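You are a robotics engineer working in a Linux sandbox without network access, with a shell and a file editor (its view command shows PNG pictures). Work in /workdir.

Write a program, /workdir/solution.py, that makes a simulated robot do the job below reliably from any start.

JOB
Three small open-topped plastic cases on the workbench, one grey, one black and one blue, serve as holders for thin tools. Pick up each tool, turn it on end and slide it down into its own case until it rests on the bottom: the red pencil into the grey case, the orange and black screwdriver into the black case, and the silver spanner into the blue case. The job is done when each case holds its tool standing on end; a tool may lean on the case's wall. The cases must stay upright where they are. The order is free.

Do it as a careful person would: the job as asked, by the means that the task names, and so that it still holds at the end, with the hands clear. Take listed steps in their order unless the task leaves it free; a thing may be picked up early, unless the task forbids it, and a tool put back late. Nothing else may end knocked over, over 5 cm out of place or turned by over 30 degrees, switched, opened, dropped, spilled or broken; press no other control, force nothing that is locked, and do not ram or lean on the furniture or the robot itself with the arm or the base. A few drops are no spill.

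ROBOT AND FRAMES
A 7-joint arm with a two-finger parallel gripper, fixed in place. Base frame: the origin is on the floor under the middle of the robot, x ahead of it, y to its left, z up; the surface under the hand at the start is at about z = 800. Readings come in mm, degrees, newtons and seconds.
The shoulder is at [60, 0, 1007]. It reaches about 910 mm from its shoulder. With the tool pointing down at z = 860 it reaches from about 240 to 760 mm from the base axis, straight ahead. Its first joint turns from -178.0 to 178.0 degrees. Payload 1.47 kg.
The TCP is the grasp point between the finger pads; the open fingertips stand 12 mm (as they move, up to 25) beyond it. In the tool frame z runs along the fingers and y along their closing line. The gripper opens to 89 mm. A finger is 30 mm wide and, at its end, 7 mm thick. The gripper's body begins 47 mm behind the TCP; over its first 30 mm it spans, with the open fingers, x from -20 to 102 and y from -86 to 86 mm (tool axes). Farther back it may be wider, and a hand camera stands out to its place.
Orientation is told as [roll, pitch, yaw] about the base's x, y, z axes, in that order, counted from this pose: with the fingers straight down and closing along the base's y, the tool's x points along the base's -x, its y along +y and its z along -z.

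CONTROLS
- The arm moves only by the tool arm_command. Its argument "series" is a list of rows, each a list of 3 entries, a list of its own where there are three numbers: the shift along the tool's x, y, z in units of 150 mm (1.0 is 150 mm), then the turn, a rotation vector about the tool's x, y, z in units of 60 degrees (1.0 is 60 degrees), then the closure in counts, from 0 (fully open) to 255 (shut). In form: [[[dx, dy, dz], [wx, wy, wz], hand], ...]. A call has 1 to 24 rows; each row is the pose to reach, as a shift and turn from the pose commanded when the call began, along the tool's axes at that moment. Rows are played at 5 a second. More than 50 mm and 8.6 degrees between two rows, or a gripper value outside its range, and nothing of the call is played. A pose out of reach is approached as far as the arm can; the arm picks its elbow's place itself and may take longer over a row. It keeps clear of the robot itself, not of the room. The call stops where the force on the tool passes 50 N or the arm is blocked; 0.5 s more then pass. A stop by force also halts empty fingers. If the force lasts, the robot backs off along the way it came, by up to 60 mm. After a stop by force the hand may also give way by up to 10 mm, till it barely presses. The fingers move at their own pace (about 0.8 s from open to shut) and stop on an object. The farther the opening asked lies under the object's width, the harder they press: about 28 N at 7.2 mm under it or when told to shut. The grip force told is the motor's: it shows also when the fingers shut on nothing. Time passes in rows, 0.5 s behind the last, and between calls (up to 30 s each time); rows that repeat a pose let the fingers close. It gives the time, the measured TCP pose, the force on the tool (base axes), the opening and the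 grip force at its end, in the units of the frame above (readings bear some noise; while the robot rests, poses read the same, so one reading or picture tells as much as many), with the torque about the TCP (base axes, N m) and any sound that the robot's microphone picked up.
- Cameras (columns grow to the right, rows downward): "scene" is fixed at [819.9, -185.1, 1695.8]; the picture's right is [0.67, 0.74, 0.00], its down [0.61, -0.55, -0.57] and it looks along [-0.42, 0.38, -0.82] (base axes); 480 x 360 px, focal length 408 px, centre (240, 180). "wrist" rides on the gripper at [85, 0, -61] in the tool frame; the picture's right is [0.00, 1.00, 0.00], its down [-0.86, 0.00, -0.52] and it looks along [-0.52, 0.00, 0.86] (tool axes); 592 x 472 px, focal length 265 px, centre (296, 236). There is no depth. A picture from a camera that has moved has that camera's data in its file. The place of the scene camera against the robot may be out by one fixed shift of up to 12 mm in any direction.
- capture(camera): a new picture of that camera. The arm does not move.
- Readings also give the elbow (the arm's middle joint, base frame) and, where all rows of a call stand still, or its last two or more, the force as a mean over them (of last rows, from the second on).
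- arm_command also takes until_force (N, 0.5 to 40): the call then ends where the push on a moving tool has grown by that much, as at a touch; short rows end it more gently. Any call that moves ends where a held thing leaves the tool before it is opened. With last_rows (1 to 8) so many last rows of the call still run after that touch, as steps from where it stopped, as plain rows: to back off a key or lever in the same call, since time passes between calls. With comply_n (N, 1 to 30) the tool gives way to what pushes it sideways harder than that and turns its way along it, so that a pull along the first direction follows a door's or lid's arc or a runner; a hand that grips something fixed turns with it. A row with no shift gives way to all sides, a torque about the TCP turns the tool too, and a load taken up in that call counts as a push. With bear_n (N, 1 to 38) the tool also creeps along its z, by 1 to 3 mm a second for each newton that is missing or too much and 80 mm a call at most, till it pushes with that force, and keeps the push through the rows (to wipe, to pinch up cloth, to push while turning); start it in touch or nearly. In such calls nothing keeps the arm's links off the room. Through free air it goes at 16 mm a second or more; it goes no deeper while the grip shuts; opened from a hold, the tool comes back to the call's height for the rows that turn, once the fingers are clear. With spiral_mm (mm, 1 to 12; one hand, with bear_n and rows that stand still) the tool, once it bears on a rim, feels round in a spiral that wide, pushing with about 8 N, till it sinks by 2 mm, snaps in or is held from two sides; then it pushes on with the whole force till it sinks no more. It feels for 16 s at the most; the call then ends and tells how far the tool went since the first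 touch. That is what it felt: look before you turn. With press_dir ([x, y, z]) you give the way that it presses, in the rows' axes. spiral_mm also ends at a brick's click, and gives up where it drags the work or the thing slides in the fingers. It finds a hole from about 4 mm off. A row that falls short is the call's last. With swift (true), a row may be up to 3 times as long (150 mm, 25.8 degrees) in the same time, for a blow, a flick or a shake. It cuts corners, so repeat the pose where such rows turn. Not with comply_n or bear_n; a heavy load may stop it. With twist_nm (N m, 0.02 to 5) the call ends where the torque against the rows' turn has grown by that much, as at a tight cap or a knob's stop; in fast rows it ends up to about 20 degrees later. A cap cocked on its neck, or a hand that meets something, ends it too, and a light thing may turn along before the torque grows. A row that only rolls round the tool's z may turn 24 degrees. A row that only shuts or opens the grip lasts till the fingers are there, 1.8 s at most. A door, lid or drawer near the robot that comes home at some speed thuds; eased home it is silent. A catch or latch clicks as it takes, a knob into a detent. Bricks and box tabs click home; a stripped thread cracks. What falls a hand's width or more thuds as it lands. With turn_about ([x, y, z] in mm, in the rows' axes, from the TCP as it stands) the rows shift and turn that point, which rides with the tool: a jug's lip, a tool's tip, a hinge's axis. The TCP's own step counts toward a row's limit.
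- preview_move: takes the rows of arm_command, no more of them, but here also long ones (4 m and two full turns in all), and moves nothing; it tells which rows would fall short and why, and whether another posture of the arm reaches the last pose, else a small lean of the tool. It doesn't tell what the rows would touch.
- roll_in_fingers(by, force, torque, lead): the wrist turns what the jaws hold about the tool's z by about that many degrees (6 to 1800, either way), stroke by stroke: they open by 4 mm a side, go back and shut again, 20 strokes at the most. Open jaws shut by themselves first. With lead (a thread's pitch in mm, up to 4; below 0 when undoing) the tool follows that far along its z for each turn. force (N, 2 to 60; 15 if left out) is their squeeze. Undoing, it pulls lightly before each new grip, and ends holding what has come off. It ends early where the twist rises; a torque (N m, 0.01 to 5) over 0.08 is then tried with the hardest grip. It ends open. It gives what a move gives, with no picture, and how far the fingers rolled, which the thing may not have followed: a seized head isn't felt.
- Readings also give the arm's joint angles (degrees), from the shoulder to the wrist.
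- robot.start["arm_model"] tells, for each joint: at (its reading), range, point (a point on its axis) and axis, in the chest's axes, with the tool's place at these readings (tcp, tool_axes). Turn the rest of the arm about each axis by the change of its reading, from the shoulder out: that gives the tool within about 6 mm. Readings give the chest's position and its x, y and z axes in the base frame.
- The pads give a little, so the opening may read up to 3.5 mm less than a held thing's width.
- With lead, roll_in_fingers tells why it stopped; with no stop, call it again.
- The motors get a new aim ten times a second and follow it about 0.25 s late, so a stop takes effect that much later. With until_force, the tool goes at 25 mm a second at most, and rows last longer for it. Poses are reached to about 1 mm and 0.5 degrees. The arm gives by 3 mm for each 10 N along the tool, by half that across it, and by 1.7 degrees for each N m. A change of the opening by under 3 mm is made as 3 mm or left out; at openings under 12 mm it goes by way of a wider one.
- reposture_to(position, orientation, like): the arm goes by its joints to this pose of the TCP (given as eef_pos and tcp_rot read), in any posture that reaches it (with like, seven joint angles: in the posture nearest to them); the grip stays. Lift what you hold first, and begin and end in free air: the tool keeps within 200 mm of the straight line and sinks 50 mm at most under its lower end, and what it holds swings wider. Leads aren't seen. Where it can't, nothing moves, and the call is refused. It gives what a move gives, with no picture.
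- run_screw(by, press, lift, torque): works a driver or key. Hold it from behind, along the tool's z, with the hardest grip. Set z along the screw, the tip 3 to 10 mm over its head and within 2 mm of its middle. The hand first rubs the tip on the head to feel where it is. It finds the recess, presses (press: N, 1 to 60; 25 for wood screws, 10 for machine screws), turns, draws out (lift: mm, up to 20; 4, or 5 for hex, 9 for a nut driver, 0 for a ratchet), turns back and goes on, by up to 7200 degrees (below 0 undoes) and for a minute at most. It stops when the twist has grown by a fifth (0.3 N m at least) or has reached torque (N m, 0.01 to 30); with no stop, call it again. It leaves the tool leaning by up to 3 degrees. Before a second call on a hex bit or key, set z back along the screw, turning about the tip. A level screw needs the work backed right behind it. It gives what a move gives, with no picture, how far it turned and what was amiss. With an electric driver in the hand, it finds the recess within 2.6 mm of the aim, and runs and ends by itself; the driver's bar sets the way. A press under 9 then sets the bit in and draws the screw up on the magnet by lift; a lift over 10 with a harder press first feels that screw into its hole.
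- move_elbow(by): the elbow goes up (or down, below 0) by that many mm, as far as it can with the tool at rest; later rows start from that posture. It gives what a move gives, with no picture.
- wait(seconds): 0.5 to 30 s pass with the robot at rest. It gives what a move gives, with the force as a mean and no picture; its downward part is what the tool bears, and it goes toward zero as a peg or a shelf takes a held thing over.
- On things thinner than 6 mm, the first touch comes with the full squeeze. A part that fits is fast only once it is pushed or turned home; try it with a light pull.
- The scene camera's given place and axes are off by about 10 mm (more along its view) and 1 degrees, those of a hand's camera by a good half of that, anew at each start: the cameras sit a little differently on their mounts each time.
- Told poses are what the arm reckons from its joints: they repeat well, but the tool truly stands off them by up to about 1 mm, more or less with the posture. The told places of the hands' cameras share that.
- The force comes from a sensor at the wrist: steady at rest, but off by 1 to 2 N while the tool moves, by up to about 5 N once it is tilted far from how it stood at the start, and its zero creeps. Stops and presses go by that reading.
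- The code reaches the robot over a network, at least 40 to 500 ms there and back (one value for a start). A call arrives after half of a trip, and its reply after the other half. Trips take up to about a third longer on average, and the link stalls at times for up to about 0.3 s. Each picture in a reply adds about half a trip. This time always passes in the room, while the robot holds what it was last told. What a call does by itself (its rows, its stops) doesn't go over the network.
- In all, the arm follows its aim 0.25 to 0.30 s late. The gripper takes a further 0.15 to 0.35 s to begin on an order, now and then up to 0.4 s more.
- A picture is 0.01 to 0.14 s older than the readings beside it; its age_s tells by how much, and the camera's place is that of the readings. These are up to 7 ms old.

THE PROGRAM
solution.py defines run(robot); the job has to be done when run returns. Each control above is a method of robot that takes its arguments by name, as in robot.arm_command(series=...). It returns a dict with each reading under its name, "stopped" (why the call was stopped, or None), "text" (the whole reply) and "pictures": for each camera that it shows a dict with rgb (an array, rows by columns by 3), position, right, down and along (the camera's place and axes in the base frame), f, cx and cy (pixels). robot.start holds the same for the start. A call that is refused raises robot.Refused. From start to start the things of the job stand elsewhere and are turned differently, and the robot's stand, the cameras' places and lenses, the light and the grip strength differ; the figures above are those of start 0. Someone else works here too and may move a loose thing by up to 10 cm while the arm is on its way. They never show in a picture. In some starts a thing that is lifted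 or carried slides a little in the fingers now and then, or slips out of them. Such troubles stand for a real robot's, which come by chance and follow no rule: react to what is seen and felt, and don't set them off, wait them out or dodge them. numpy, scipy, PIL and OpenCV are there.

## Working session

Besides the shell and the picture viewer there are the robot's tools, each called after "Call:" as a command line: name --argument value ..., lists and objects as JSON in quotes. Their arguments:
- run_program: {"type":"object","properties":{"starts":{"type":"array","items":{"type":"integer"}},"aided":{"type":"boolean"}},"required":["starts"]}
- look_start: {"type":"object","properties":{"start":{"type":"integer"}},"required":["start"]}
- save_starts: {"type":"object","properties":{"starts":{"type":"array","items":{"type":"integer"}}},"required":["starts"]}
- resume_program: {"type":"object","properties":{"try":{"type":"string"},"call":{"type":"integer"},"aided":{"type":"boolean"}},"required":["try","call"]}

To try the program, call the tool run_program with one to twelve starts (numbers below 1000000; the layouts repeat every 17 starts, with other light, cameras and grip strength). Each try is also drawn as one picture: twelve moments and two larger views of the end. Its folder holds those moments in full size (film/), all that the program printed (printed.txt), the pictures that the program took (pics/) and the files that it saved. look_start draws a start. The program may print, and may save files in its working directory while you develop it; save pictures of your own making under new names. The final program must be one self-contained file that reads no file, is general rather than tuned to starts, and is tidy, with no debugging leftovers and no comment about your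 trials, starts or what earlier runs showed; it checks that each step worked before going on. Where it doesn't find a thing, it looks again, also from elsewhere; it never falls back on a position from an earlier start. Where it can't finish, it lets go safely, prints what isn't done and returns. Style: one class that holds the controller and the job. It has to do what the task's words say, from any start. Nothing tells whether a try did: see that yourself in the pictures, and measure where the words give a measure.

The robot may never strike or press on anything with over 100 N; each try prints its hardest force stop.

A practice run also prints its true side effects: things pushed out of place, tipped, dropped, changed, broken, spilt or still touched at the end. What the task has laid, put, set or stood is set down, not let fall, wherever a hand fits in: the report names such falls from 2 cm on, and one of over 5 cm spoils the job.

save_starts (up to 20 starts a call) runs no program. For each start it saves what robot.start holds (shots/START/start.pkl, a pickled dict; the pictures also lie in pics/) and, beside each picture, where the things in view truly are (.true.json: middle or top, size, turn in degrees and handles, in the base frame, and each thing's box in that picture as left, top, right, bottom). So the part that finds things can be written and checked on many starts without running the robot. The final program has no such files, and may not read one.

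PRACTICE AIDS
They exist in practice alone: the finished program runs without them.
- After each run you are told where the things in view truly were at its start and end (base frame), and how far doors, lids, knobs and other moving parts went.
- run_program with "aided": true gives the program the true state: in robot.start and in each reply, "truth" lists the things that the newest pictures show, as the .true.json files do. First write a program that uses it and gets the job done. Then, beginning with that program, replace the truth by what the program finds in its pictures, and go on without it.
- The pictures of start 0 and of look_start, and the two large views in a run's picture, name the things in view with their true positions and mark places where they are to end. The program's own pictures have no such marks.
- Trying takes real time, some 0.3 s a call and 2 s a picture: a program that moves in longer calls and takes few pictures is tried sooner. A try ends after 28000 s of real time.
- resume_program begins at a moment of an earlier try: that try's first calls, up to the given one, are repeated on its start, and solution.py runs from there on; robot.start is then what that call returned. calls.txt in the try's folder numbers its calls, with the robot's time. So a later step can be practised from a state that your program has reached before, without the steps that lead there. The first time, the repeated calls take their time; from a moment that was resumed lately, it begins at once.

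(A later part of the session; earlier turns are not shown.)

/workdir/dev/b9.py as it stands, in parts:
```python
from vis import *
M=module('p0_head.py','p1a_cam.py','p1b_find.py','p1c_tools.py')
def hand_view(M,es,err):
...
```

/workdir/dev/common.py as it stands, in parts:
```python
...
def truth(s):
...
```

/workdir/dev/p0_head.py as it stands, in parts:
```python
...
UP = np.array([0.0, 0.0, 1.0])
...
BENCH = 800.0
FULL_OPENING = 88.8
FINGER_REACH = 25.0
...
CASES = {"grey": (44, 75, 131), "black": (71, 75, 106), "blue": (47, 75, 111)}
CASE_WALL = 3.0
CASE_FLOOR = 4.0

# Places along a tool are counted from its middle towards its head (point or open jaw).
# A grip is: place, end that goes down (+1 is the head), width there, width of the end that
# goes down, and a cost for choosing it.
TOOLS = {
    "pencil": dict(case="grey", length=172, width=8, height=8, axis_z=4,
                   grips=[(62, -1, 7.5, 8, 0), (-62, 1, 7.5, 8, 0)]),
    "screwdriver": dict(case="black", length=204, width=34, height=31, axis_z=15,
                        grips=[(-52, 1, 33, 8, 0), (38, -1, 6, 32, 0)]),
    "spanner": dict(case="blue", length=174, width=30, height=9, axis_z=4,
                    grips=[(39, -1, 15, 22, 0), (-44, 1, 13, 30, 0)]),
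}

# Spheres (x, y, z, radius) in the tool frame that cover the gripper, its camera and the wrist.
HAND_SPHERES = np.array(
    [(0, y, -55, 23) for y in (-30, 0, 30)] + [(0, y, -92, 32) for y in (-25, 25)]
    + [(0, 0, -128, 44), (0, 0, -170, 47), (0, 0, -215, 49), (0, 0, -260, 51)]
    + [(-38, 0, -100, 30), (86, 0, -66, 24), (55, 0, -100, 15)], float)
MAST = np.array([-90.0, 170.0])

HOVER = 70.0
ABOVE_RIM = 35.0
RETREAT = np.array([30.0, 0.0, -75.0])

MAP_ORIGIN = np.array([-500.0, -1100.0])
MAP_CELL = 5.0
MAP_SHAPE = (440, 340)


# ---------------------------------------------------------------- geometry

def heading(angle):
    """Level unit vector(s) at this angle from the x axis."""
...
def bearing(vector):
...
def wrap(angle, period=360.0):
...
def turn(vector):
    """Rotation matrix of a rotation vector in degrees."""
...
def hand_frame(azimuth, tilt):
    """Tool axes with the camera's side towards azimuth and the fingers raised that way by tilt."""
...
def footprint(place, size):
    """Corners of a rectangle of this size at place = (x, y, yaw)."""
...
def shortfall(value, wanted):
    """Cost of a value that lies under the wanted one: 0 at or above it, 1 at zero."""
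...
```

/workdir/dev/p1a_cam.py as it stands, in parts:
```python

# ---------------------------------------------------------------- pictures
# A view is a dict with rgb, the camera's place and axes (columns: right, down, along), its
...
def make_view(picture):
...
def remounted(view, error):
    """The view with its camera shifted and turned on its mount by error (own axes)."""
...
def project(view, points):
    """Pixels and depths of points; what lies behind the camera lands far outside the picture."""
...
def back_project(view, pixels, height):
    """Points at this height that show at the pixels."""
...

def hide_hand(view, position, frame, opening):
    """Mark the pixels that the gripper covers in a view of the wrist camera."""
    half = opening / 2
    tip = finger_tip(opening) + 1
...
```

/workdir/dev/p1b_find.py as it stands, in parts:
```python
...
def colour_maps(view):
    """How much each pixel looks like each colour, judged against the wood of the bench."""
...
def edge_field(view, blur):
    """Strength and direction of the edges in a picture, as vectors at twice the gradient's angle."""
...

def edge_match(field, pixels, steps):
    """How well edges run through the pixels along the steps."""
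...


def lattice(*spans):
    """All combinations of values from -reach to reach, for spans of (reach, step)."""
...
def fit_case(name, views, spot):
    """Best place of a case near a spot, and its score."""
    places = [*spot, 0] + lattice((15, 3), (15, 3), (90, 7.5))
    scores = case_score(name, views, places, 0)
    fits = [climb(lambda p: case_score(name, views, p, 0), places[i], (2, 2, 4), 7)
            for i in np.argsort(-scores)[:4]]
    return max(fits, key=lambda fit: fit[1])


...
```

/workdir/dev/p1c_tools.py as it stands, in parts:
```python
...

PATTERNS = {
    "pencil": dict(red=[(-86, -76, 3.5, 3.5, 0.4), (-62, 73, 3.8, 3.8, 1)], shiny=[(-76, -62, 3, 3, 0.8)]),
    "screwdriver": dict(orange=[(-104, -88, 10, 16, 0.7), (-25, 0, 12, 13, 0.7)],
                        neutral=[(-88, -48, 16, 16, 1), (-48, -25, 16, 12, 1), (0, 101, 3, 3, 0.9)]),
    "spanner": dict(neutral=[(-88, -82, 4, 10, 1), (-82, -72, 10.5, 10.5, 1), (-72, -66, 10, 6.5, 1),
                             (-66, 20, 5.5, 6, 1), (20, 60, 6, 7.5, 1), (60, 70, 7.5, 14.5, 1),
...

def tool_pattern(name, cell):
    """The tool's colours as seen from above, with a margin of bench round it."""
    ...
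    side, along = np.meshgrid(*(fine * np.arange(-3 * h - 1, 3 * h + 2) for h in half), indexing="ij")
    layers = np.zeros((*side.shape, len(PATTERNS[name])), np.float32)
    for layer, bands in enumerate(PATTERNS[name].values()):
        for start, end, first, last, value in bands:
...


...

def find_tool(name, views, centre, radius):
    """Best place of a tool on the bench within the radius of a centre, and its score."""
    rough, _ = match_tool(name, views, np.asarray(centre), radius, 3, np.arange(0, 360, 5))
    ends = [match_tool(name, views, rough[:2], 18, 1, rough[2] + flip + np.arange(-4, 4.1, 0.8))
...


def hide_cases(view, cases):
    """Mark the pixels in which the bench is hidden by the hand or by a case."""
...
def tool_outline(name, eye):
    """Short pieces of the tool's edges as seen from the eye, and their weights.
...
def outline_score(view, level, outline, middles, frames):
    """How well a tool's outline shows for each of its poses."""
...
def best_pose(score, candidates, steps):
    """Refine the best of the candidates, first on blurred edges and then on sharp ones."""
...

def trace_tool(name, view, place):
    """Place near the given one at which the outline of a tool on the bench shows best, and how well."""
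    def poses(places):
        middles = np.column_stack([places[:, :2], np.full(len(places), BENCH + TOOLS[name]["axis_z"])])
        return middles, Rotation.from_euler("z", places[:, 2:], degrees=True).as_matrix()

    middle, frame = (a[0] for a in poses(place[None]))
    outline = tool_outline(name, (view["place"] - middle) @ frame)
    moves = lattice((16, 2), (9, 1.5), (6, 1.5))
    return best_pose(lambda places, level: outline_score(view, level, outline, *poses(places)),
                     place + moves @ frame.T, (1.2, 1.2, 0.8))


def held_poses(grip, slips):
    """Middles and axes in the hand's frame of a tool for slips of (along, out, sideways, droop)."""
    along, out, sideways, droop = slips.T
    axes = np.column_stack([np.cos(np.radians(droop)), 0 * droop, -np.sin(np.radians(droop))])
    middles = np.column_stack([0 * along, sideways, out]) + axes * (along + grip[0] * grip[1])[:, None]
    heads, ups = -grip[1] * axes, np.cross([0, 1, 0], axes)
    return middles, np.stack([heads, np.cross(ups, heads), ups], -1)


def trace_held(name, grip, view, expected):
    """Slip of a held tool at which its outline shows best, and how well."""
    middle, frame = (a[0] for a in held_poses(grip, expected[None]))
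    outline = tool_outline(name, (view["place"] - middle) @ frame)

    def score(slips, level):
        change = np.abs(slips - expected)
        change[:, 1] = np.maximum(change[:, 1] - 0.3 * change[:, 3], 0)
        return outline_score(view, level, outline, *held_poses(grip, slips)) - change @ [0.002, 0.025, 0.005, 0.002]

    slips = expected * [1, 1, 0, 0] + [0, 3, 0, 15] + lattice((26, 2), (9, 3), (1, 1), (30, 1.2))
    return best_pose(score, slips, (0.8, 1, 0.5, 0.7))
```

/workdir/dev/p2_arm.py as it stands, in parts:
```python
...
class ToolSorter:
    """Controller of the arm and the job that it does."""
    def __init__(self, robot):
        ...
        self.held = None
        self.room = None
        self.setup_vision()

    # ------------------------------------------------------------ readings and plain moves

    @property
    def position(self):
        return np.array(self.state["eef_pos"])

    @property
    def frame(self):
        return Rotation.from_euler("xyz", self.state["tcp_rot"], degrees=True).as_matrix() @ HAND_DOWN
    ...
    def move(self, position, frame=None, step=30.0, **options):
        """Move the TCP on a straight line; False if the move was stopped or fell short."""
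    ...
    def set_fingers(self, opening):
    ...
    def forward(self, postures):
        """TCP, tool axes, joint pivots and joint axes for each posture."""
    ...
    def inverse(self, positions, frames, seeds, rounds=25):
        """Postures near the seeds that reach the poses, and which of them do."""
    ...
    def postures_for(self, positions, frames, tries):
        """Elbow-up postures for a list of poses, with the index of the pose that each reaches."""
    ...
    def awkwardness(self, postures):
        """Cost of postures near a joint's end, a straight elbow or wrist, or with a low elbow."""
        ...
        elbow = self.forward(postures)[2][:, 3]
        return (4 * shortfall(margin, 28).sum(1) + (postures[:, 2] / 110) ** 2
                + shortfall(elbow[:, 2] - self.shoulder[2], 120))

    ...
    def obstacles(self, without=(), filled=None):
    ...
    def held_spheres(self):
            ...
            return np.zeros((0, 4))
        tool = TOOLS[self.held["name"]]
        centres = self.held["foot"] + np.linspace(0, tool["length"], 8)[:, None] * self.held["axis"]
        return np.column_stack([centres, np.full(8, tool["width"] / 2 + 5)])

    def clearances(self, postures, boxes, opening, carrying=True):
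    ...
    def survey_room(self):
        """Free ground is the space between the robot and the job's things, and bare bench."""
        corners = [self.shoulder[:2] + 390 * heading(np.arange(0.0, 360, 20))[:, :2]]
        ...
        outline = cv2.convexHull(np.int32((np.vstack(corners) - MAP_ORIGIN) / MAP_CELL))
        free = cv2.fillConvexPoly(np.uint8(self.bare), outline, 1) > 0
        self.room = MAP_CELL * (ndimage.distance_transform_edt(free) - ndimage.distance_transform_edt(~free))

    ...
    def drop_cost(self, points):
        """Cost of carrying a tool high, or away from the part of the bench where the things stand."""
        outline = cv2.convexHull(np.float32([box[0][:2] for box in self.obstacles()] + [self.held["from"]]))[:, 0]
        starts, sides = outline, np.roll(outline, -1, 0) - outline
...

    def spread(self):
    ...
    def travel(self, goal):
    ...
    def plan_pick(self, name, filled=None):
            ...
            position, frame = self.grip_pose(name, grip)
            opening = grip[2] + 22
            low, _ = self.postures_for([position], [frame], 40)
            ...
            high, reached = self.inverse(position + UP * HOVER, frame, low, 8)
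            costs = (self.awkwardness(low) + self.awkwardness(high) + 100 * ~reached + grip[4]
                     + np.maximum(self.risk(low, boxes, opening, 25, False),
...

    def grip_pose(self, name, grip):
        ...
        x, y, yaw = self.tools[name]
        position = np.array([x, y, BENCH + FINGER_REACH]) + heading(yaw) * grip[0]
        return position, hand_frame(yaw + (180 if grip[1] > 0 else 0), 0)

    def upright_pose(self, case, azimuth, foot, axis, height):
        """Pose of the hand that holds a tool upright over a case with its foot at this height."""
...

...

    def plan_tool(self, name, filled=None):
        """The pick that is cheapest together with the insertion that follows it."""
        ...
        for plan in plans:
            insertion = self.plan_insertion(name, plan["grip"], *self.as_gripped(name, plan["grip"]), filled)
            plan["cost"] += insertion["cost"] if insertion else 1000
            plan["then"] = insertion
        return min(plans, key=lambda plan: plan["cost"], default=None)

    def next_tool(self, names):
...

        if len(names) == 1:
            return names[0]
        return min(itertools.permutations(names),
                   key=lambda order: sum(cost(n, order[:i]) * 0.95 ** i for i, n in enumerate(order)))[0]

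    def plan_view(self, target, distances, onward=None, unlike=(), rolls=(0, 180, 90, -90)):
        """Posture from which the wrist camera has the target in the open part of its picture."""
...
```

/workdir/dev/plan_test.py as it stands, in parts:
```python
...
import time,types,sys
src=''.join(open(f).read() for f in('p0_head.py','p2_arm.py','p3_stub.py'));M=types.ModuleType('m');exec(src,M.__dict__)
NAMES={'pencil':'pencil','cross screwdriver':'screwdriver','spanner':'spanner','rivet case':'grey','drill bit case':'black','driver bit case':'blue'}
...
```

View /workdir/view/t.png

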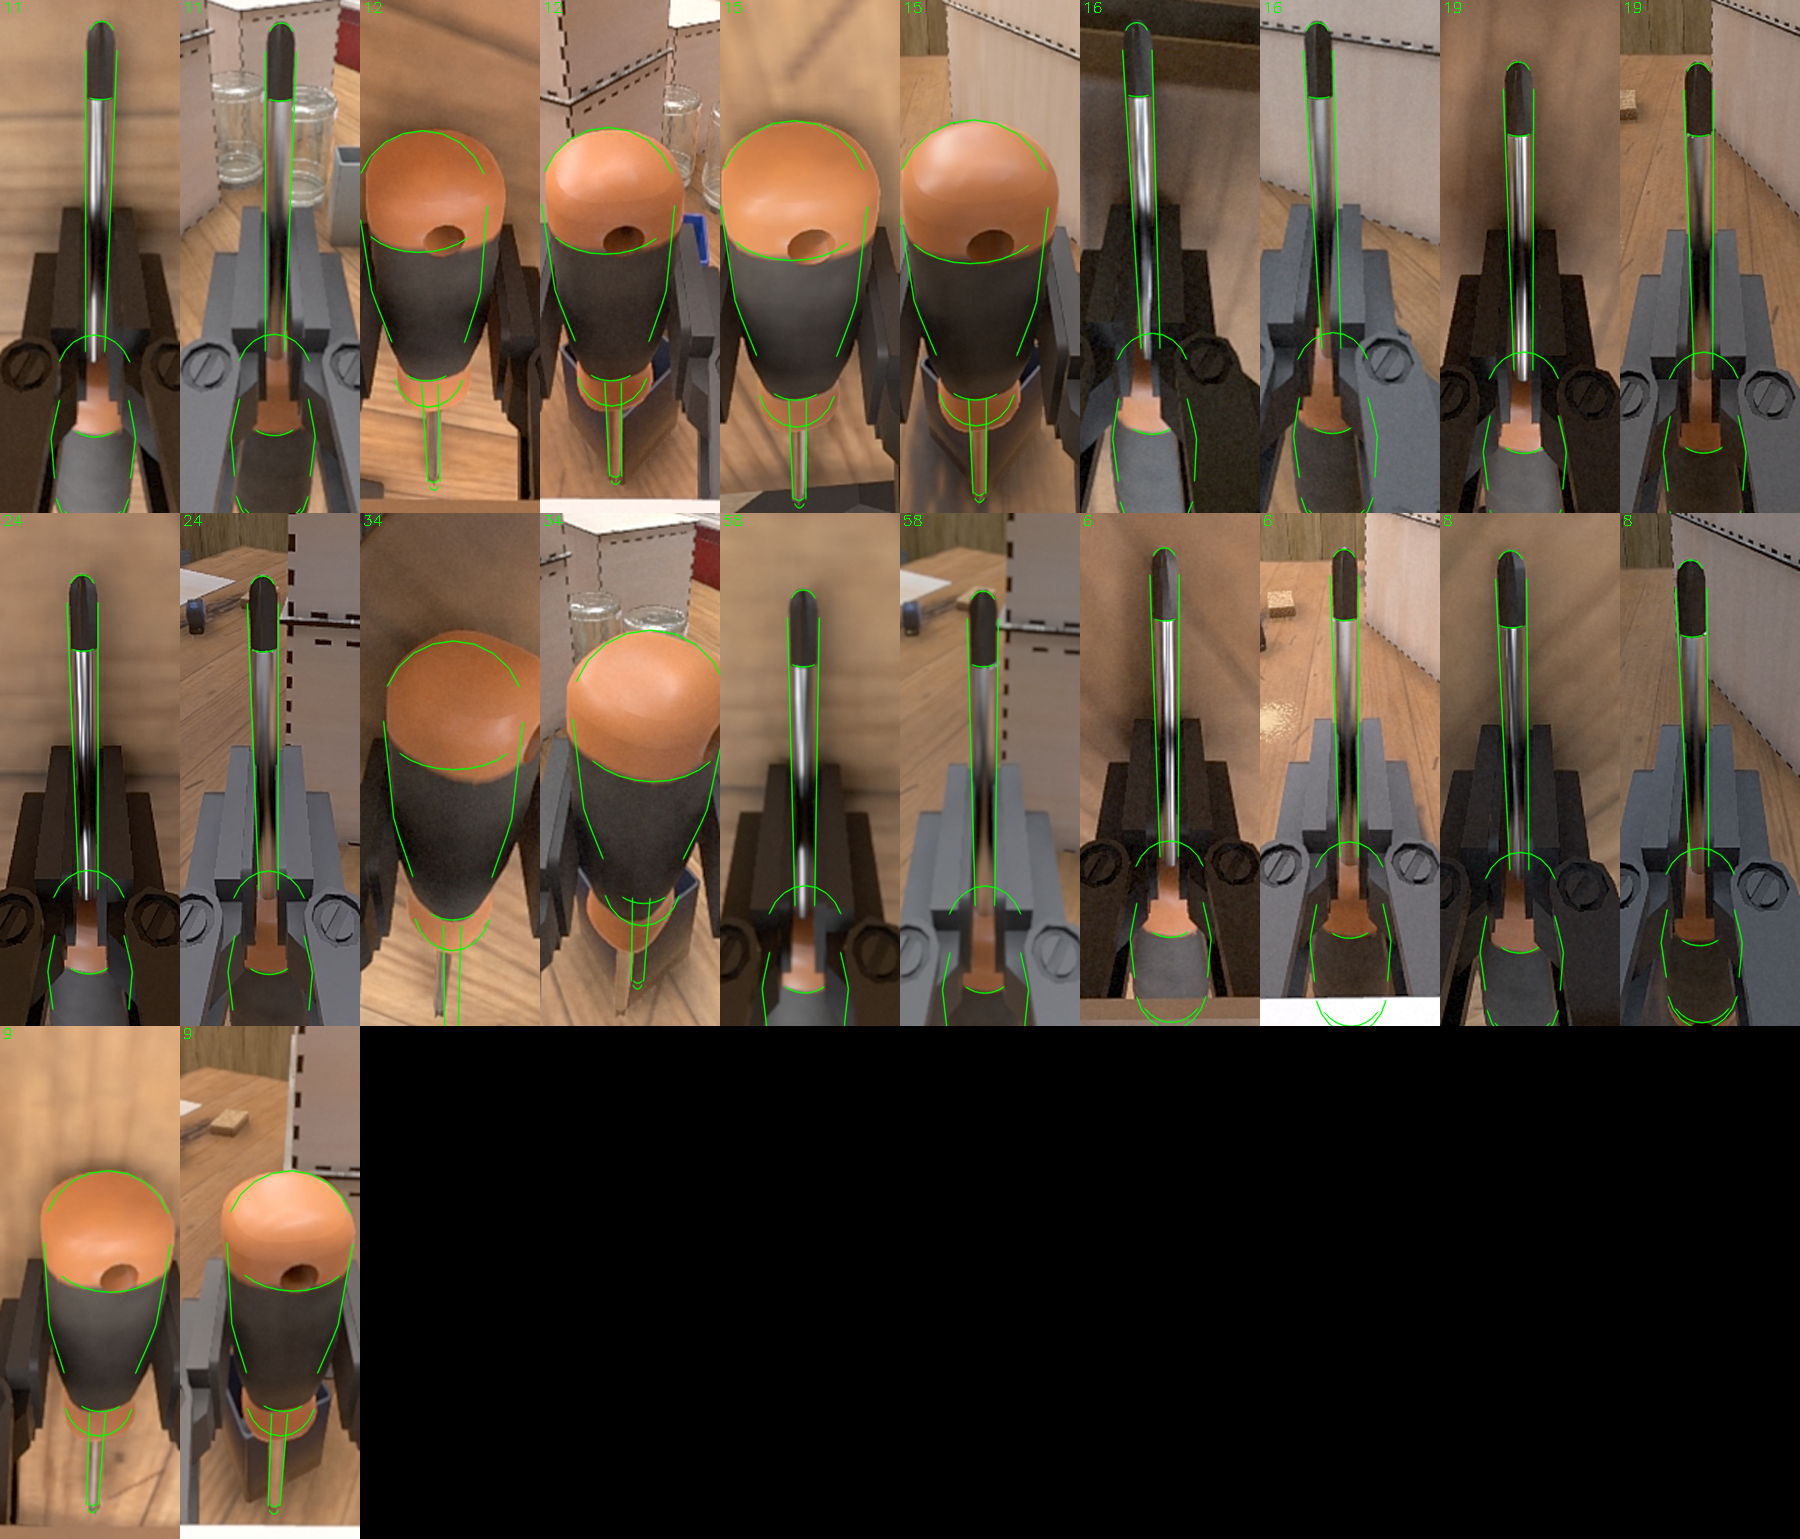

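```bash
cd /workdir/dev; mkdir -p old; cp p*.py old/; python - <<'E'
import re
s=open('p0_head.py').read()
a=s.index('# Places along a tool');b=s.index('# Spheres (x, y, z')
s=s[:a]+'''# Places along a tool are counted from its middle towards its head (point or open jaw).
# On the bench its axis is axis_z high at the middle and dips towards the head.
# A grip has: its place, the end that goes down (+1 is the head), the width between the fingers,
# the section of what goes into the case (half the flat part, corner radius) and a cost.
# Patterns are bands of colour seen from above: from, to, half widths at both ends, strength.
TOOLS = {
    "pencil": dict(
        case="grey", length=173, width=8, height=8, axis_z=4, dip=0,
        grips=[dict(at=62, down=-1, width=7.5, section=(0, 4), cost=0),
               dict(at=-62, down=1, width=7.5, section=(0, 4), cost=0)],
        pattern=dict(red=[(-86, -76, 3.5, 3.5, 0.4), (-62, 73, 3.8, 3.8, 1)],
                     shiny=[(-76, -62, 3, 3, 0.8)])),
    "screwdriver": dict(
        case="black", length=204, width=34, height=31, axis_z=12.5, dip=3.5,
        grips=[dict(at=-52, down=1, width=33, section=(0, 14), cost=0),
               dict(at=38, down=-1, width=6, section=(0, 18), cost=0)],
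        pattern=dict(orange=[(-104, -88, 10, 16, 0.7), (-25, 0, 12, 13, 0.7)],
                     neutral=[(-88, -48, 16, 16, 1), (-48, -25, 16, 12, 1), (0, 101, 3, 3, 0.9)])),
    "spanner": dict(
        case="blue", length=174, width=30, height=9, axis_z=4, dip=0,
        grips=[dict(at=39, down=-1, width=17, section=(8, 4.5), cost=1.5),
               dict(at=-46, down=1, width=13, section=(12, 3.5), cost=0)],
        pattern=dict(neutral=[(-88, -82, 4, 10, 1), (-82, -72, 10.5, 10.5, 1), (-72, -66, 10, 6.5, 1),
                              (-66, 20, 5.5, 6, 1), (20, 60, 6, 7.5, 1), (60, 70, 7.5, 14.5, 1),
                              (70, 84, 14.5, 12, 1), (-83, -71, 6, 6, 0.3), (69, 87, 6.5, 6.5, 0.1)],
                     orange=[], red=[])),
}

'''+s[b:]
s=s.replace('''ABOVE_RIM = 35.0
RETREAT = np.array([30.0, 0.0, -75.0])
''','''ABOVE_RIM = 40.0
LEAN = 5.0
RETREAT = 70.0
ATTEMPTS = 14

# Least scores at which a thing counts as seen.
CASE_SEEN = 0.55
PATTERN_HINT = 0.45
PATTERN_SEEN = 0.62
OUTLINE_SEEN = 0.35
''')
open('p0_head.py','w').write(s)

s=open('p1c_tools.py').read()
a=s.index('PATTERNS = {');b=s.index('def tool_pattern')
s=s[:a]+s[b:]
s=s.replace('len(PATTERNS[name])','len(tool["pattern"])').replace('PATTERNS[name].values()','tool["pattern"].values()').replace('PATTERNS[name]','TOOLS[name]["pattern"]')
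a=s.index('def trace_tool')
s=s[:a]+'''def trace_tool(name, view, place):
    """Place near the given one at which the outline of a tool on the bench shows best, and how well."""
    tool = TOOLS[name]

    def poses(places):
        middles = np.column_stack([places[:, :2], np.full(len(places), BENCH + tool["axis_z"])])
        return middles, turn(places[:, 2:] * UP) @ turn([0, tool["dip"], 0])

    middle, frame = (a[0] for a in poses(place[None]))
    outline = tool_outline(name, (view["place"] - middle) @ frame)
    moves = lattice((12, 2), (9, 1.5), (6, 1.5)) @ turn(place[2] * UP).T
    return best_pose(lambda places, level: outline_score(view, level, outline, *poses(places)),
                     place + moves, (1.2, 1.2, 0.8))


# ---------------------------------------------------------------- a tool in the hand
# Its seat is (along, out, sideways, droop): how far it sits towards its upper end from the
# grip's place, its distance beyond the TCP, its offset along the closing line, and the angle
# by which its foot has swung away from the palm.

def first_seat(name, grip):
    """Seat of a tool that has just been taken from the bench."""
    tool = TOOLS[name]
    height = tool["axis_z"] - grip["at"] * np.sin(np.radians(tool["dip"]))
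    return np.array([0, FINGER_REACH + 1 - height, 0, tool["dip"] * grip["down"]])


def held_poses(grip, seats):
    """Middle and own axes of a tool in the hand's frame for each seat."""
    along, out, sideways, droop = seats.T
    axes = np.column_stack([np.cos(np.radians(droop)), 0 * droop, -np.sin(np.radians(droop))])
    middles = np.column_stack([0 * along, sideways, out]) + axes * (along + grip["at"] * grip["down"])[:, None]
    heads, ups = -grip["down"] * axes, np.cross([0, 1, 0], axes)
    return middles, np.stack([heads, np.cross(ups, heads), ups], -1)


def held_ends(name, grip, seat):
    """Foot and upper end of a held tool in the hand's frame."""
    middle, frame = (a[0] for a in held_poses(grip, seat[None]))
    half = frame[:, 0] * grip["down"] * TOOLS[name]["length"] / 2
    return middle + half, middle - half


def trace_held(name, grip, view, expected, droops):
    """Seat at which a held tool's outline shows best in a view in the hand's frame, and how well."""
    middle, frame = (a[0] for a in held_poses(grip, expected[None]))
    outline = tool_outline(name, (view["place"] - middle) @ frame)

    def score(seats, level):
        change = np.abs(seats - expected)
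        change[:, 1] = np.maximum(change[:, 1] - 0.3 * change[:, 3], 0)
        return outline_score(view, level, outline, *held_poses(grip, seats)) - change @ [0.002, 0.025, 0.005, 0.002]

    seats = lattice((26, 2), (9, 3), (1, 1), (np.ptp(droops) / 2, 1.2)) + [*expected[:2], 0, np.mean(droops)]
    return best_pose(score, seats, (0.8, 1, 0.5, 0.7))


def showing_tool(name, view, place):
    """Area (square mm) of the tool's own colour that a view shows in and over the case at this place."""
    case = TOOLS[name]["case"]
    size, colours = CASES[case], view["colours"]
    opening = [(*corner, BENCH + size[2]) for corner in footprint(place, np.subtract(size[:2], 10))]
    above = [(*corner, BENCH + TOOLS[name]["length"]) for corner in footprint(place, np.add(size[:2], 50))]
    marks, corners = {"pencil": (colours["red"], opening + above),
                      "screwdriver": (colours["orange"], opening + above),
                      "spanner": (1 - colours["blue"], opening)}[name]
    pixels, depths = project(view, np.array(corners))
    region = cv2.fillConvexPoly(np.zeros_like(view["open"]), cv2.convexHull(np.int32(np.round(pixels))), 1)
    marks = cv2.erode(np.uint8(marks > 0.4) * region * view["open"], np.ones((2, 2), np.uint8))
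    return marks.sum() * (depths.mean() / view["focal"]) ** 2
'''
open('p1c_tools.py','w').write(s)

s=open('p1a_cam.py').read()
s=s.replace('def hide_hand(view, position, frame, opening):\n    """Mark the pixels that the gripper covers in a view of the wrist camera."""\n','def hide_hand(view):\n    """Mark the pixels that the gripper covers in a view of the wrist camera."""\n    position, frame, opening = view["hand"]\n    view["open"] = np.ones_like(view["open"])\n')
open('p1a_cam.py','w').write(s)

s=open('p1b_find.py').read()
s=s.replace('def edge_match(','''def studied(view):
    """The view with its maps of colours, brightness and edges (blurred and sharp)."""
    return dict(view, colours=colour_maps(view), light=np.log(np.float32(view["rgb"]).mean(-1) + 12),
                edges=[edge_field(view, blur) for blur in (2.0, 1.0)])


def edge_match(''')
s=s.replace("lattice((15, 3), (15, 3), (90, 7.5))","lattice((24, 4), (24, 4), (90, 7.5))").replace("np.argsort(-scores)[:4]]","np.argsort(-scores)[:5]]")
open('p1b_find.py','w').write(s)

s=open('p2_arm.py').read()
s=s.replace('''        self.room = None
        self.setup_vision()
''','''        self.room = None
        self.mount_error = np.zeros(6)
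        self.scene_shift = np.zeros(3)
        self.first_view = self.wrist_view(robot.start["pictures"]["wrist"])
        self.mount_place = (self.first_view["place"] - self.position) @ self.frame
        self.mount_frame = self.frame.T @ self.first_view["axes"]
        scene = make_view(robot.start["pictures"]["scene"])
        self.outward = bearing(back_project(scene, scene["centre"], BENCH) - self.shoulder)
        self.middle = (self.shoulder + 550 * heading(self.outward))[:2]
        self.survey_room()
''')
s=s.replace('''        return (4 * shortfall(margin, 28).sum(1) + (postures[:, 2] / 110) ** 2
''','''        margin[:, 1] = np.minimum(margin[:, 1], postures[:, 1] + 55)
        return (4 * shortfall(margin, 28).sum(1) + (postures[:, 2] / 110) ** 2
''')
s=s.replace('''        tool = TOOLS[self.held["name"]]
        centres = self.held["foot"] + np.linspace(0, tool["length"], 8)[:, None] * self.held["axis"]
        return np.column_stack([centres, np.full(8, tool["width"] / 2 + 5)])
''','''        name, grip, seat = (self.held[key] for key in ("name", "grip", "seat"))
        return np.column_stack([np.linspace(*held_ends(name, grip, seat), 8), np.full(8, TOOLS[name]["width"] / 2 + 5)])
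''')
s=s.replace('cv2.fillConvexPoly(np.uint8(self.bare), outline, 1)','cv2.fillConvexPoly(np.zeros(MAP_SHAPE, np.uint8), outline, 1)')
s=s.replace('the space between the robot and the job\'s things, and bare bench."""','the space between the robot and the job\'s things."""')
s=s.replace('[self.held["from"]]','[self.held["from"][0][:2]]')
s=s.replace('opening = grip[2] + 22','opening = grip["width"] + 22').replace('+ grip[4]','+ grip["cost"]').replace('heading(yaw) * grip[0]','heading(yaw) * grip["at"]').replace('180 if grip[1] > 0','180 if grip["down"] > 0')
a=s.index('    def upright_pose');b=s.index('    def plan_tool')
s=s[:a]+'''    def upright_pose(self, name, grip, seat, azimuth, height):
        """Pose of the hand that holds a tool upright, its foot at this height in the middle of its case."""
        frame = hand_frame(azimuth, 90 - seat[3])
        foot = np.array([*self.cases[TOOLS[name]["case"]][:2], BENCH + height])
        return foot - frame @ held_ends(name, grip, seat)[0], frame

    def play(self, name, grip, azimuth):
        """How far an upright tool can move from the middle of its case along each of the case's axes."""
        case = TOOLS[name]["case"]
        flat, radius = grip["section"]
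        spans = flat * np.abs(heading(azimuth + 90 - self.cases[case][2])[:2]) + radius
        return np.array(CASES[case][:2]) / 2 - CASE_WALL - spans

    def resting_pose(self, name, grip, seat, azimuth):
        """Pose of the hand with the tool on its case's floor, leaning into the corner away from the hand."""
        case = TOOLS[name]["case"]
        axes = heading(self.cases[case][2] + np.array([0, 90]))
        axes *= np.where(axes @ heading(azimuth) < 0, -1, 1)[:, None]
        reach = np.maximum(self.play(name, grip, azimuth) - 2, 0)
        slant = np.minimum(np.radians(LEAN) * CASES[case][2] / np.sqrt(2), 2 * reach)
        position, frame = self.upright_pose(name, grip, seat, azimuth, CASE_FLOOR)
        foot = held_ends(name, grip, seat)[0]
        leaning = turn(np.degrees(np.cross(UP, slant @ axes) / CASES[case][2])) @ frame
        return position + (reach - slant) @ axes + (frame - leaning) @ foot, leaning

    def plan_insertion(self, name, grip, seat, filled=None):
        """Best side from which to lower a held tool into its case."""
        case = TOOLS[name]["case"]
        boxes = self.obstacles([name, case], filled)
        sides = np.arange(-75, 76, 7.5)
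        azimuths = bearing(self.cases[case][:2] - self.shoulder[:2]) + sides
        resting = [self.resting_pose(name, grip, seat, a) for a in azimuths]
        low, index = self.postures_for(*zip(*resting), 16)
        if not len(low):
            return None
        positions, frames = (np.array(part)[index] for part in zip(*resting))
        back, leaves = self.inverse(positions - RETREAT * heading(azimuths[index]), frames, low, 8)
        over = [self.upright_pose(name, grip, seat, a, CASES[case][2] + ABOVE_RIM) for a in azimuths]
        high, rises = self.inverse(*(np.array(part)[index] for part in zip(*over)), low, 8)
        play = np.array([self.play(name, grip, a).min() for a in azimuths])
        costs = (self.awkwardness(low) + self.awkwardness(high) + 100 * ~(rises & leaves)
                 + 6 * shortfall(play[index], 14) + (sides[index] / 90) ** 2
                 + np.max([self.risk(q, boxes, grip["width"] + 35, 35, False) for q in (low, high, back)], 0))
        costs += np.abs(high - self.joints).max(1) / 1000
        best = np.argmin(costs)
        return dict(azimuth=azimuths[index[best]], posture=high[best], cost=costs[best])

'''+s[b:]
s=s.replace('*self.as_gripped(name, plan["grip"])','first_seat(name, plan["grip"])').replace('            plan["then"] = insertion\n','')
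a=s.index('    def plan_view')
s=s[:a]+'''    def plan_view(self, target, unlike):
        """Postures, best first, from which the wrist camera sees the target from a new side."""
        outward = bearing(target - self.shoulder)
        poses, costs = [], []
        for side, slant, distance, roll in itertools.product(
                (-50, -25, 0, 25, 50), (8, 22, 36, 50), (260, 320, 400), (0, 180, 90, -90)):
            sight = heading(outward + side) * np.sin(np.radians(slant)) - UP * np.cos(np.radians(slant))
            right = heading(outward + side - 90)
            camera = np.column_stack([right, np.cross(sight, right), sight]) @ turn([0, 0, roll])
            frame = camera @ turn([-24 if self.held else -12, 0, 0]) @ self.mount_frame.T
            poses.append((target - sight * distance - frame @ self.mount_place, frame))
            sameness = sum(shortfall(np.linalg.norm(sight - (target - eye) / np.linalg.norm(target - eye)), 0.6)
                           for eye in unlike)
            costs.append((slant / 45) ** 2 + distance / 250 + 4 * sameness)
        postures, index = self.postures_for(*zip(*poses), 3)
        if not len(postures):
            return []
        tcp = self.forward(postures)[0]
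        costs = (np.array(costs)[index] + self.awkwardness(postures) + 5 * shortfall(tcp[:, 2] - BENCH, 200)
                 + self.risk(postures, self.obstacles(), self.spread(), 70)
                 + np.abs(postures - self.joints).max(1) / 150)
        if self.held:
            costs += self.drop_cost(tcp)
        order = np.argsort(costs)[:30:6]
        return postures[order[costs[order] < 100]]
'''
open('p2_arm.py','w').write(s)
E
cat > p4_job.py <<'E'

    # ------------------------------------------------------------ looking

    def wrist_view(self, picture=None):
        """A view of the wrist camera, by default a new one."""
        picture = picture or self.robot.capture(camera="wrist")["pictures"]["wrist"]
        view = remounted(make_view(picture), self.mount_error)
        view["hand"] = (self.position, self.frame, self.spread())
        hide_hand(view)
        return view

    def scene_view(self):
        view = make_view(self.robot.capture(camera="scene")["pictures"]["scene"])
        return studied(dict(view, place=view["place"] + self.scene_shift))

    def look_at(self, target, unlike=()):
        """Go where the wrist camera has the target close before it and return its view."""
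        self.require(any(self.travel(posture) for posture in self.plan_view(target, [v["place"] for v in unlike])),
                     "no place to look from")
        return studied(self.wrist_view())

    def sweep(self, stations):
        """Views of the bench from stations (angle, radius, height, roll, tilt) high round the robot."""
        views = []
        for angle, radius, height, roll, tilt in stations:
            azimuth = self.outward + angle
            position = np.array([*self.shoulder[:2], BENCH + height]) + radius * heading(azimuth)
            postures, _ = self.postures_for([position], [hand_frame(azimuth + roll, tilt)], 30)
            if len(postures):
                costs = (self.awkwardness(postures) + np.abs(postures - self.joints).max(1) / 300
                         + self.risk(postures, self.obstacles(), self.spread(), 60))
                if self.travel(postures[np.argmin(costs)]):
                    views.append(self.wrist_view())
        return views

    def survey(self):
        """Calibrate the wrist camera on a sweep over the bench and find the things in its views."""
        self.set_fingers(FULL_OPENING)
        views = [self.first_view]
        for stations in SWEEPS:
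            views += self.sweep(stations)
            error, agreeing = calibrate(views) if len(views) > 3 else (None, 0)
            if agreeing > 300:
                break
        self.require(agreeing > 50, "the wrist camera could not be calibrated")
        self.mount_error = error
        views = [remounted(view, error) for view in views]
        for view in views:
            hide_hand(view)
        views = [studied(view) for view in views]
        for name in CASES:
            place, score = find_case(name, views, self.middle, 650)
            if score > CASE_SEEN:
                self.cases[name] = place
        for name in TOOLS:
            place, score = find_tool(name, views, self.cases, self.middle, 650)
            if score > PATTERN_SEEN:
                self.tools[name] = place
        scene = self.scene_view()
        fits = [(place, *find_case(name, [scene], place[:2], 40)) for name, place in self.cases.items()]
        shifts = [place - seen for place, seen, score in fits if score > CASE_SEEN]
        if shifts:
            self.scene_shift = np.median(shifts, 0) * [1, 1, 0]
        self.survey_room()

    def hints(self, known, find):
        """Spots worth a close look: the known one, then what the scene camera and new sweeps suggest."""
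        if known is not None:
            yield known[:2]
        for stations in (None, *SWEEPS):
            views = [studied(view) for view in self.sweep(stations)] if stations else [self.scene_view()]
            place, score = find(views) if views else (None, 0)
            if score > HINT:
                yield place[:2]

    def seek_case(self, name):
        """Measure the place of a case from close by; return the view that showed it."""
        known = self.cases.get(name)
        for spot in self.hints(known, lambda views: find_case(name, views, self.middle, 650)):
            views = []
            while len(views) < 2:
                views.append(self.look_at(np.array([*spot, BENCH + CASES[name][2]]), views))
                place, score = find_case(name, views[-1:], spot, 130)
                if score > CASE_SEEN:
                    self.cases[name] = place
                    self.survey_room()
                    return views[-1]
        raise RuntimeError(f"the {name} case was not found")

    def seek_tool(self, name):
        """Measure the place of a tool on the bench from close by."""
        known = self.tools.get(name)
        for spot in self.hints(known, lambda views: find_tool(name, views, self.cases, self.middle, 650)):
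            views = []
            while len(views) < 2:
                views.append(self.look_at(np.array([*spot, BENCH]), views))
                place, score = find_tool(name, views, self.cases, spot, 170)
                if score < HINT:
                    continue
                traced, sharpness = trace_tool(name, views[-1], place)
                if score > PATTERN_SEEN and sharpness > OUTLINE_SEEN and np.linalg.norm(place[:2] - spot) < 60:
                    self.tools[name] = traced
                    self.survey_room()
                    return
                spot = place[:2]
        raise RuntimeError("it was not found on the bench")

    def see_seat(self, droops=(-15, 45)):
        """Measure how the held tool sits in the fingers; return how far its foot is from where it was."""
        name, grip, seat = (self.held[key] for key in ("name", "grip", "seat"))
        self.require(self.gripping(), "it slipped out")
        view = self.wrist_view()
        view = studied(dict(view, place=(view["place"] - self.position) @ self.frame,
                            axes=self.frame.T @ view["axes"], open=np.ones_like(view["open"])))
        self.held["seat"], score = trace_held(name, grip, view, seat, droops)
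        self.require(score > OUTLINE_SEEN, "it does not sit in the fingers as it should")
        return np.linalg.norm(held_ends(name, grip, self.held["seat"])[0] - held_ends(name, grip, seat)[0])

    def case_has_moved(self, name):
        """Whether the scene camera shows the case away from its known place."""
        place, score = find_case(name, [self.scene_view()], self.cases[name][:2], 130)
        return score > CASE_SEEN + 0.1 and np.linalg.norm(place[:2] - self.cases[name][:2]) > 18

    def stands_in_case(self, name):
        """Look whether the tool stands in its case, and note the answer."""
        case = TOOLS[name]["case"]
        self.filled.add(name)
        view = self.seek_case(case)
        if showing_tool(name, view, self.cases[case]) < TOOL_SHOWING:
            view = self.look_at(np.array([*self.cases[case][:2], BENCH + CASES[case][2]]), [view])
            if showing_tool(name, view, self.cases[case]) < TOOL_SHOWING:
                self.filled.remove(name)
        return name in self.filled

    # ------------------------------------------------------------ the job

    @staticmethod
    def require(condition, otherwise):
        if not condition:
            raise RuntimeError(otherwise)

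    def pick(self, name):
        """Take a tool from the bench and lift it clear of the cases."""
        plan = self.plan_tool(name)
        self.require(plan and plan["cost"] < 100, "there is no room to take it")
        grip = plan["grip"]
        self.set_fingers(max(plan["opening"], 50))
        self.require(self.travel(plan["posture"]), "the hand did not get over it")
        for _ in range(4):
            place, sharpness = trace_tool(name, studied(self.wrist_view()), self.tools[name])
            self.require(sharpness > OUTLINE_SEEN, "it is no longer where it lay")
            change, self.tools[name] = place - self.tools[name], place
            if np.abs(change).max() < 3:
                break
            self.state = self.robot.wait(seconds=1)
        position, frame = self.grip_pose(name, grip)
        self.set_fingers(plan["opening"])
        self.require(self.move(position + 40 * UP, frame, step=15), "the way down to it was blocked")
        self.move(position - 8 * UP, frame, step=4, until_force=2.5)
        self.require(abs(self.position[2] - position[2] + 1) < 4.5, "the fingers did not reach the bench")
        self.move(self.position + 0.8 * UP, frame)
        self.set_fingers(0)
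        self.require(abs(self.spread() - grip["width"]) < 2 + 0.12 * grip["width"], "the fingers missed it")
        self.held = {"name": name, "grip": grip, "seat": first_seat(name, grip), "from": (self.position, frame),
                     "posture": plan["posture"]}
        self.require(self.see_seat((-8, 8)) < 16, "it was gripped at the wrong place")
        del self.tools[name]
        self.rise(160)
        self.see_seat()

    def line_up(self, name):
        """Bring the held tool upright over the middle of its case; return the hand's azimuth."""
        grip, case = self.held["grip"], TOOLS[name]["case"]
        for _ in range(4):
            droop = self.held["seat"][3]
            plan = self.plan_insertion(name, grip, self.held["seat"])
            self.require(plan and plan["cost"] < 100, "there is no room at its case")
            self.require(self.travel(plan["posture"]), "it was not brought to its case")
            for _ in range(3):
                self.require(self.move(*self.upright_pose(name, grip, self.held["seat"], plan["azimuth"],
                                                          CASES[case][2] + ABOVE_RIM), step=15),
                             "it was not brought over its case")
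                steady = self.see_seat() < 6
                if steady or abs(self.held["seat"][3] - droop) > 10:
                    break
            if self.case_has_moved(case):
                self.seek_case(case)
            elif steady:
                return plan["azimuth"]
        raise RuntimeError("it does not stay put in the fingers")

    def lower(self, position, frame):
        """Move down gently; False if something was touched on the way."""
        arrived = self.move(position, frame, step=5, until_force=2)
        self.require(self.gripping(), "it slipped out")
        return arrived

    def foot_height(self):
        foot = held_ends(*(self.held[key] for key in ("name", "grip", "seat")))[0]
        return (self.position + self.frame @ foot)[2] - BENCH

    def insert(self, name, azimuth):
        """Slide the tool down until it touches the bottom; if it meets anything else, draw it out again."""
        case = TOOLS[name]["case"]
        pose = (name, self.held["grip"], self.held["seat"], azimuth)
        position, frame = self.resting_pose(*pose)
        if self.lower(*self.upright_pose(*pose, CASES[case][2] - 30)) and self.lower(position + 25 * UP, frame):
            if not self.lower(position - 12 * UP, frame) and self.foot_height() < CASE_FLOOR + 14:
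                return True
        self.move(*self.upright_pose(*pose, self.foot_height() + 10), step=8)
        self.move(*self.upright_pose(*pose, CASES[case][2] + ABOVE_RIM), step=12)
        return False

    def let_go(self, name, azimuth):
        """Leave the tool standing and take the hand away from it, backwards and then up."""
        self.move(self.position + 1.2 * UP)
        self.set_fingers(self.held["grip"]["width"] + 35)
        self.held = None
        self.filled.add(name)
        self.move(self.position - RETREAT * heading(azimuth) + 5 * UP, step=10)
        self.move(self.position - 25 * heading(azimuth) + 80 * UP, step=15)
        self.set_fingers(FULL_OPENING)

    def stow(self, name):
        """Put one tool into its case."""
        case = TOOLS[name]["case"]
        self.seek_case(case)
        self.seek_tool(name)
        self.pick(name)
        for _ in range(3):
            azimuth = self.line_up(name)
            if self.insert(name, azimuth):
                self.let_go(name, azimuth)
                self.require(self.stands_in_case(name), "it does not stand in its case")
                return
            self.see_seat()
            self.seek_case(case)
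        raise RuntimeError("it does not go into its case")

    def put_back(self):
        """Lay the held tool down where it was taken."""
        position, frame = self.held["from"]
        if np.linalg.norm(self.position[:2] - position[:2]) > 10:
            self.travel(self.inverse(position + 160 * UP, frame, self.held["posture"])[0][0])
        if np.linalg.norm(self.position[:2] - position[:2]) <= 10:
            self.move(position + UP, frame, step=5, until_force=8)

    def recover(self, name):
        """Free the hand after a setback and bring it up from among the things."""
        held = self.held
        if held and self.gripping():
            self.put_back()
        spot, laid_down = self.position[:2], self.gripping()
        self.held = None
        self.set_fingers(min(self.spread() + 20, FULL_OPENING))
        self.rise(np.clip(BENCH + 200 - self.position[2], 20, 160))
        self.set_fingers(FULL_OPENING)
        if held:
            self.tools[name] = np.array([*spot, bearing(held["from"][1][:, 0])])
            if not laid_down and np.linalg.norm(spot - self.cases[TOOLS[name]["case"]][:2]) < 120:
                self.stands_in_case(name)

    def work(self):
        """Stow the tools, the handiest first, and look at them all again at the end."""
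        self.survey()
        setbacks = dict.fromkeys(TOOLS, 0)
        for _ in range(ATTEMPTS):
            waiting = [name for name in TOOLS if name not in self.filled]
            if not waiting:
                break
            fewest = min(setbacks[name] // 3 for name in waiting)
            name = self.next_tool([name for name in waiting if setbacks[name] // 3 == fewest])
            try:
                self.stow(name)
            except (RuntimeError, self.robot.Refused) as setback:
                print(f"Setback with the {name}: {setback}.")
                setbacks[name] += 1
                self.recover(name)
        for name, tool in TOOLS.items():
            print(f"The {name} {'stands' if name in self.filled else 'is NOT'} in the {tool['case']} case.")
E
python - <<'E'
s=open('/workdir/dev/p0_head.py').read()
s=s.replace("PATTERN_HINT = 0.45\n","").replace("CASE_SEEN = 0.55","HINT = 0.45\nCASE_SEEN = 0.55").replace("OUTLINE_SEEN = 0.35\n","OUTLINE_SEEN = 0.35\nTOOL_SHOWING = 40.0\n")
s=s.replace("MAP_ORIGIN =","""# Stations of the hand for looking over the bench: angle from the scene camera's aim, distance
# from the shoulder, height, turn of the camera's side from outward, and tilt of the fingers.
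SWEEPS = ([(0, 400, 330, 110, 0), (-32, 440, 350, 0, 40), (0, 470, 300, 0, 45), (32, 440, 350, 0, 40)],
          [(55, 450, 300, -30, 35), (16, 520, 300, 0, 35), (-16, 520, 300, 0, 35), (-55, 450, 300, 30, 35)])

MAP_ORIGIN =""")
open('/workdir/dev/p0_head.py','w').write(s)
s=open('/workdir/dev/p1c_tools.py').read()
s=s.replace('''def find_tool(name, views, centre, radius):
    """Best place of a tool on the bench within the radius of a centre, and its score."""
''','''def find_tool(name, views, cases, centre, radius):
    """Best place of a tool on the bench within the radius of a centre, and its score."""
    for view in views:
        hide_cases(view, cases)
''')
open('/workdir/dev/p1c_tools.py','w').write(s)
s=open('/workdir/dev/p2_arm.py').read()
s=s.replace('''        if len(names) == 1:
            return names[0]
''','''        located = [name for name in names if name in self.tools and TOOLS[name]["case"] in self.cases]
        if len(located) < len(names):
            return next(name for name in names if name not in located)
''')
open('/workdir/dev/p2_arm.py','w').write(s)
E
cat > wrap.py <<'E'


# ---- development wrapper
import pickle as _pk, time as _tm, sys as _sys
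_NAMES={'pencil':'pencil','cross screwdriver':'screwdriver','spanner':'spanner','rivet case':'grey','drill bit case':'black','driver bit case':'blue'}
_out=open('dev.txt','w');_S=[None]
def print(*a,**k):
    import builtins;builtins.print(*a,file=_out,flush=True)
class _Spy:
    def __init__(s,r):
        s.r=r;s.Refused=r.Refused;s.log=[];s.truth={};s.last=r.start;s.job=None;s.n=0
        s.start=r.start;s.note('start',{},r.start)
    def note(s,name,k,o):
        if 'eef_pos' in o: s.last={a:b for a,b in o.items() if a not in('pictures','truth')}
        tr={_NAMES[t['name']]:t for t in (o.get('truth') or []) if t['name'] in _NAMES} if o.get('pictures') else {}
        s.truth.update(tr)
        f=_sys._getframe(2);st=[]
        while f: st.append(f.f_code.co_name);f=f.f_back
        j=s.job
        s.log.append(dict(n=s.n,call=name,args={a:b for a,b in k.items() if a!='series'},stack=st[:st.index('run')] if 'run' in st else st,state=s.last,pictures=o.get('pictures'),truth=tr,
                          held=dict(j.held) if j and j.held else None,stopped=o.get('stopped'),cpu=_tm.process_time(),err=j and j.mount_error,cases=j and dict(j.cases),tools=j and dict(j.tools),filled=j and set(j.filled)))
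        if o.get('stopped') and 'as was asked' not in o['stopped'] or 'out of reach' in o['text'] or 'sound' in o['text']:
            print('   !',s.n,name,s.last['time'],st[1:4],[l[:150] for l in o['text'].split('\n') if 'stop' in l or 'reach' in l or 'sound' in l])
    def __getattr__(s,name):
        def call(**k):
            try: o=getattr(s.r,name)(**k)
            except s.Refused as e: print('   ! refused',name,str(e)[:150],np.array(k.get('like',0)));raise
            s.n+=1;s.note(name,k,o);return o
        return call
def _trace(fn,show):
    def g(*a,**k):
        r=fn(*a,**k);print('  ',_S[0].n,_sys._getframe(1).f_code.co_name,fn.__name__,show(a,r));return r
    return g
def _off(a,r):
    t=_S[0].truth.get(a[0])
    if r[0] is None: return a[0]+' none'
    if not t: return '%s %s %.2f'%(a[0],r[0],r[1])
    d=r[0]-[*t['centre'][:2],t['yaw']];d[2]=wrap(d[2],360 if a[0] in TOOLS else 90 if a[0]=='black' else 180)
    return '%s err %s %.2f'%(a[0],d,r[1])
def _held(a,r):
    t=_S[0].log[-1]['truth'].get(a[0]);j=_S[0].job
    e=held_poses(a[1],r[0][None])[0][0]-j.frame.T@(t['centre']-j.position) if t else ''
    return '%s %d seat %s %.2f err %s tilt %s w %s'%(a[0],a[1]['at'],r[0],r[1],e,t and t['tilt'],j.spread())
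find_case=_trace(find_case,_off);find_tool=_trace(find_tool,_off);trace_tool=_trace(trace_tool,_off);trace_held=_trace(trace_held,_held)
calibrate=_trace(calibrate,lambda a,r:(len(a[0]),r))
def _show(a,r):
    t=_S[0].truth.get(a[0]);return '%s %.0f'%(a[0],r)+(' tilt %s z %s'%(t['tilt'],t['foot_top_z']) if t else '')
showing_tool=_trace(showing_tool,_show)
ToolSorter.foot_height=_trace(ToolSorter.foot_height,lambda a,r:round(r,1))
ToolSorter.plan_insertion0=ToolSorter.plan_insertion
def run(robot):
    np.set_printoptions(precision=1,suppress=True,linewidth=170)
    spy=_S[0]=_Spy(robot)
    try:
        spy.job=ToolSorter(spy);spy.job.work()
    except BaseException:
        import traceback;print(traceback.format_exc());raise
    finally:
        print('time',spy.last['time'],'calls',spy.n,'cpu',_tm.process_time())
        for e in spy.log:
            for p in (e['pictures'] or {}).values(): p['rgb']=np.asarray(p['rgb'])
        _pk.dump(spy.log,open('log.pkl','wb'))
E
cat > build.sh <<'E'
cd /workdir/dev; cat p0_head.py p1a_cam.py p1b_find.py p1c_tools.py p2_arm.py p4_job.py ${1:-wrap.py} > ../solution.py
E
sh build.sh; cat plan_test.py; df -h /workdir | tail -1; du -sh ../runs
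```

```text
from common import *
import time,types,sys
src=''.join(open(f).read() for f in('p0_head.py','p2_arm.py','p3_stub.py'));M=types.ModuleType('m');exec(src,M.__dict__)
NAMES={'pencil':'pencil','cross screwdriver':'screwdriver','spanner':'spanner','rivet case':'grey','drill bit case':'black','driver bit case':'blue'}
for s in range(17):
    S=M.ToolSorter(types.SimpleNamespace(start=load(s)))
    for n,t in truth(s).items():
        if n in NAMES: (S.cases if 'case' in n else S.tools)[NAMES[n]]=np.array([*t['centre'][:2],t['yaw']])
    S.survey_room();t0=time.time();left=list(M.TOOLS)
    while left:
        n=S.next_tool(left);left.remove(n);pk=S.plan_pick(n);p=S.plan_tool(n);i=p['then']
        c=S.cases[M.TOOLS[n]['case']]
        print(s,n[:4],[(q['grip'][1],round(float(q['cost']),1)) for q in pk],'->',p['grip'][1],p['posture'].round(),'ins %.1f dev %.0f'%(i['cost'],i['azimuth']-M.bearing(c[:2]-[60,0])),i['posture'].round())
        S.filled.add(n)
print(time.time()-t0)
/dev/vda        252G  2.9G   79G   4% /
1.5G	../runs
```

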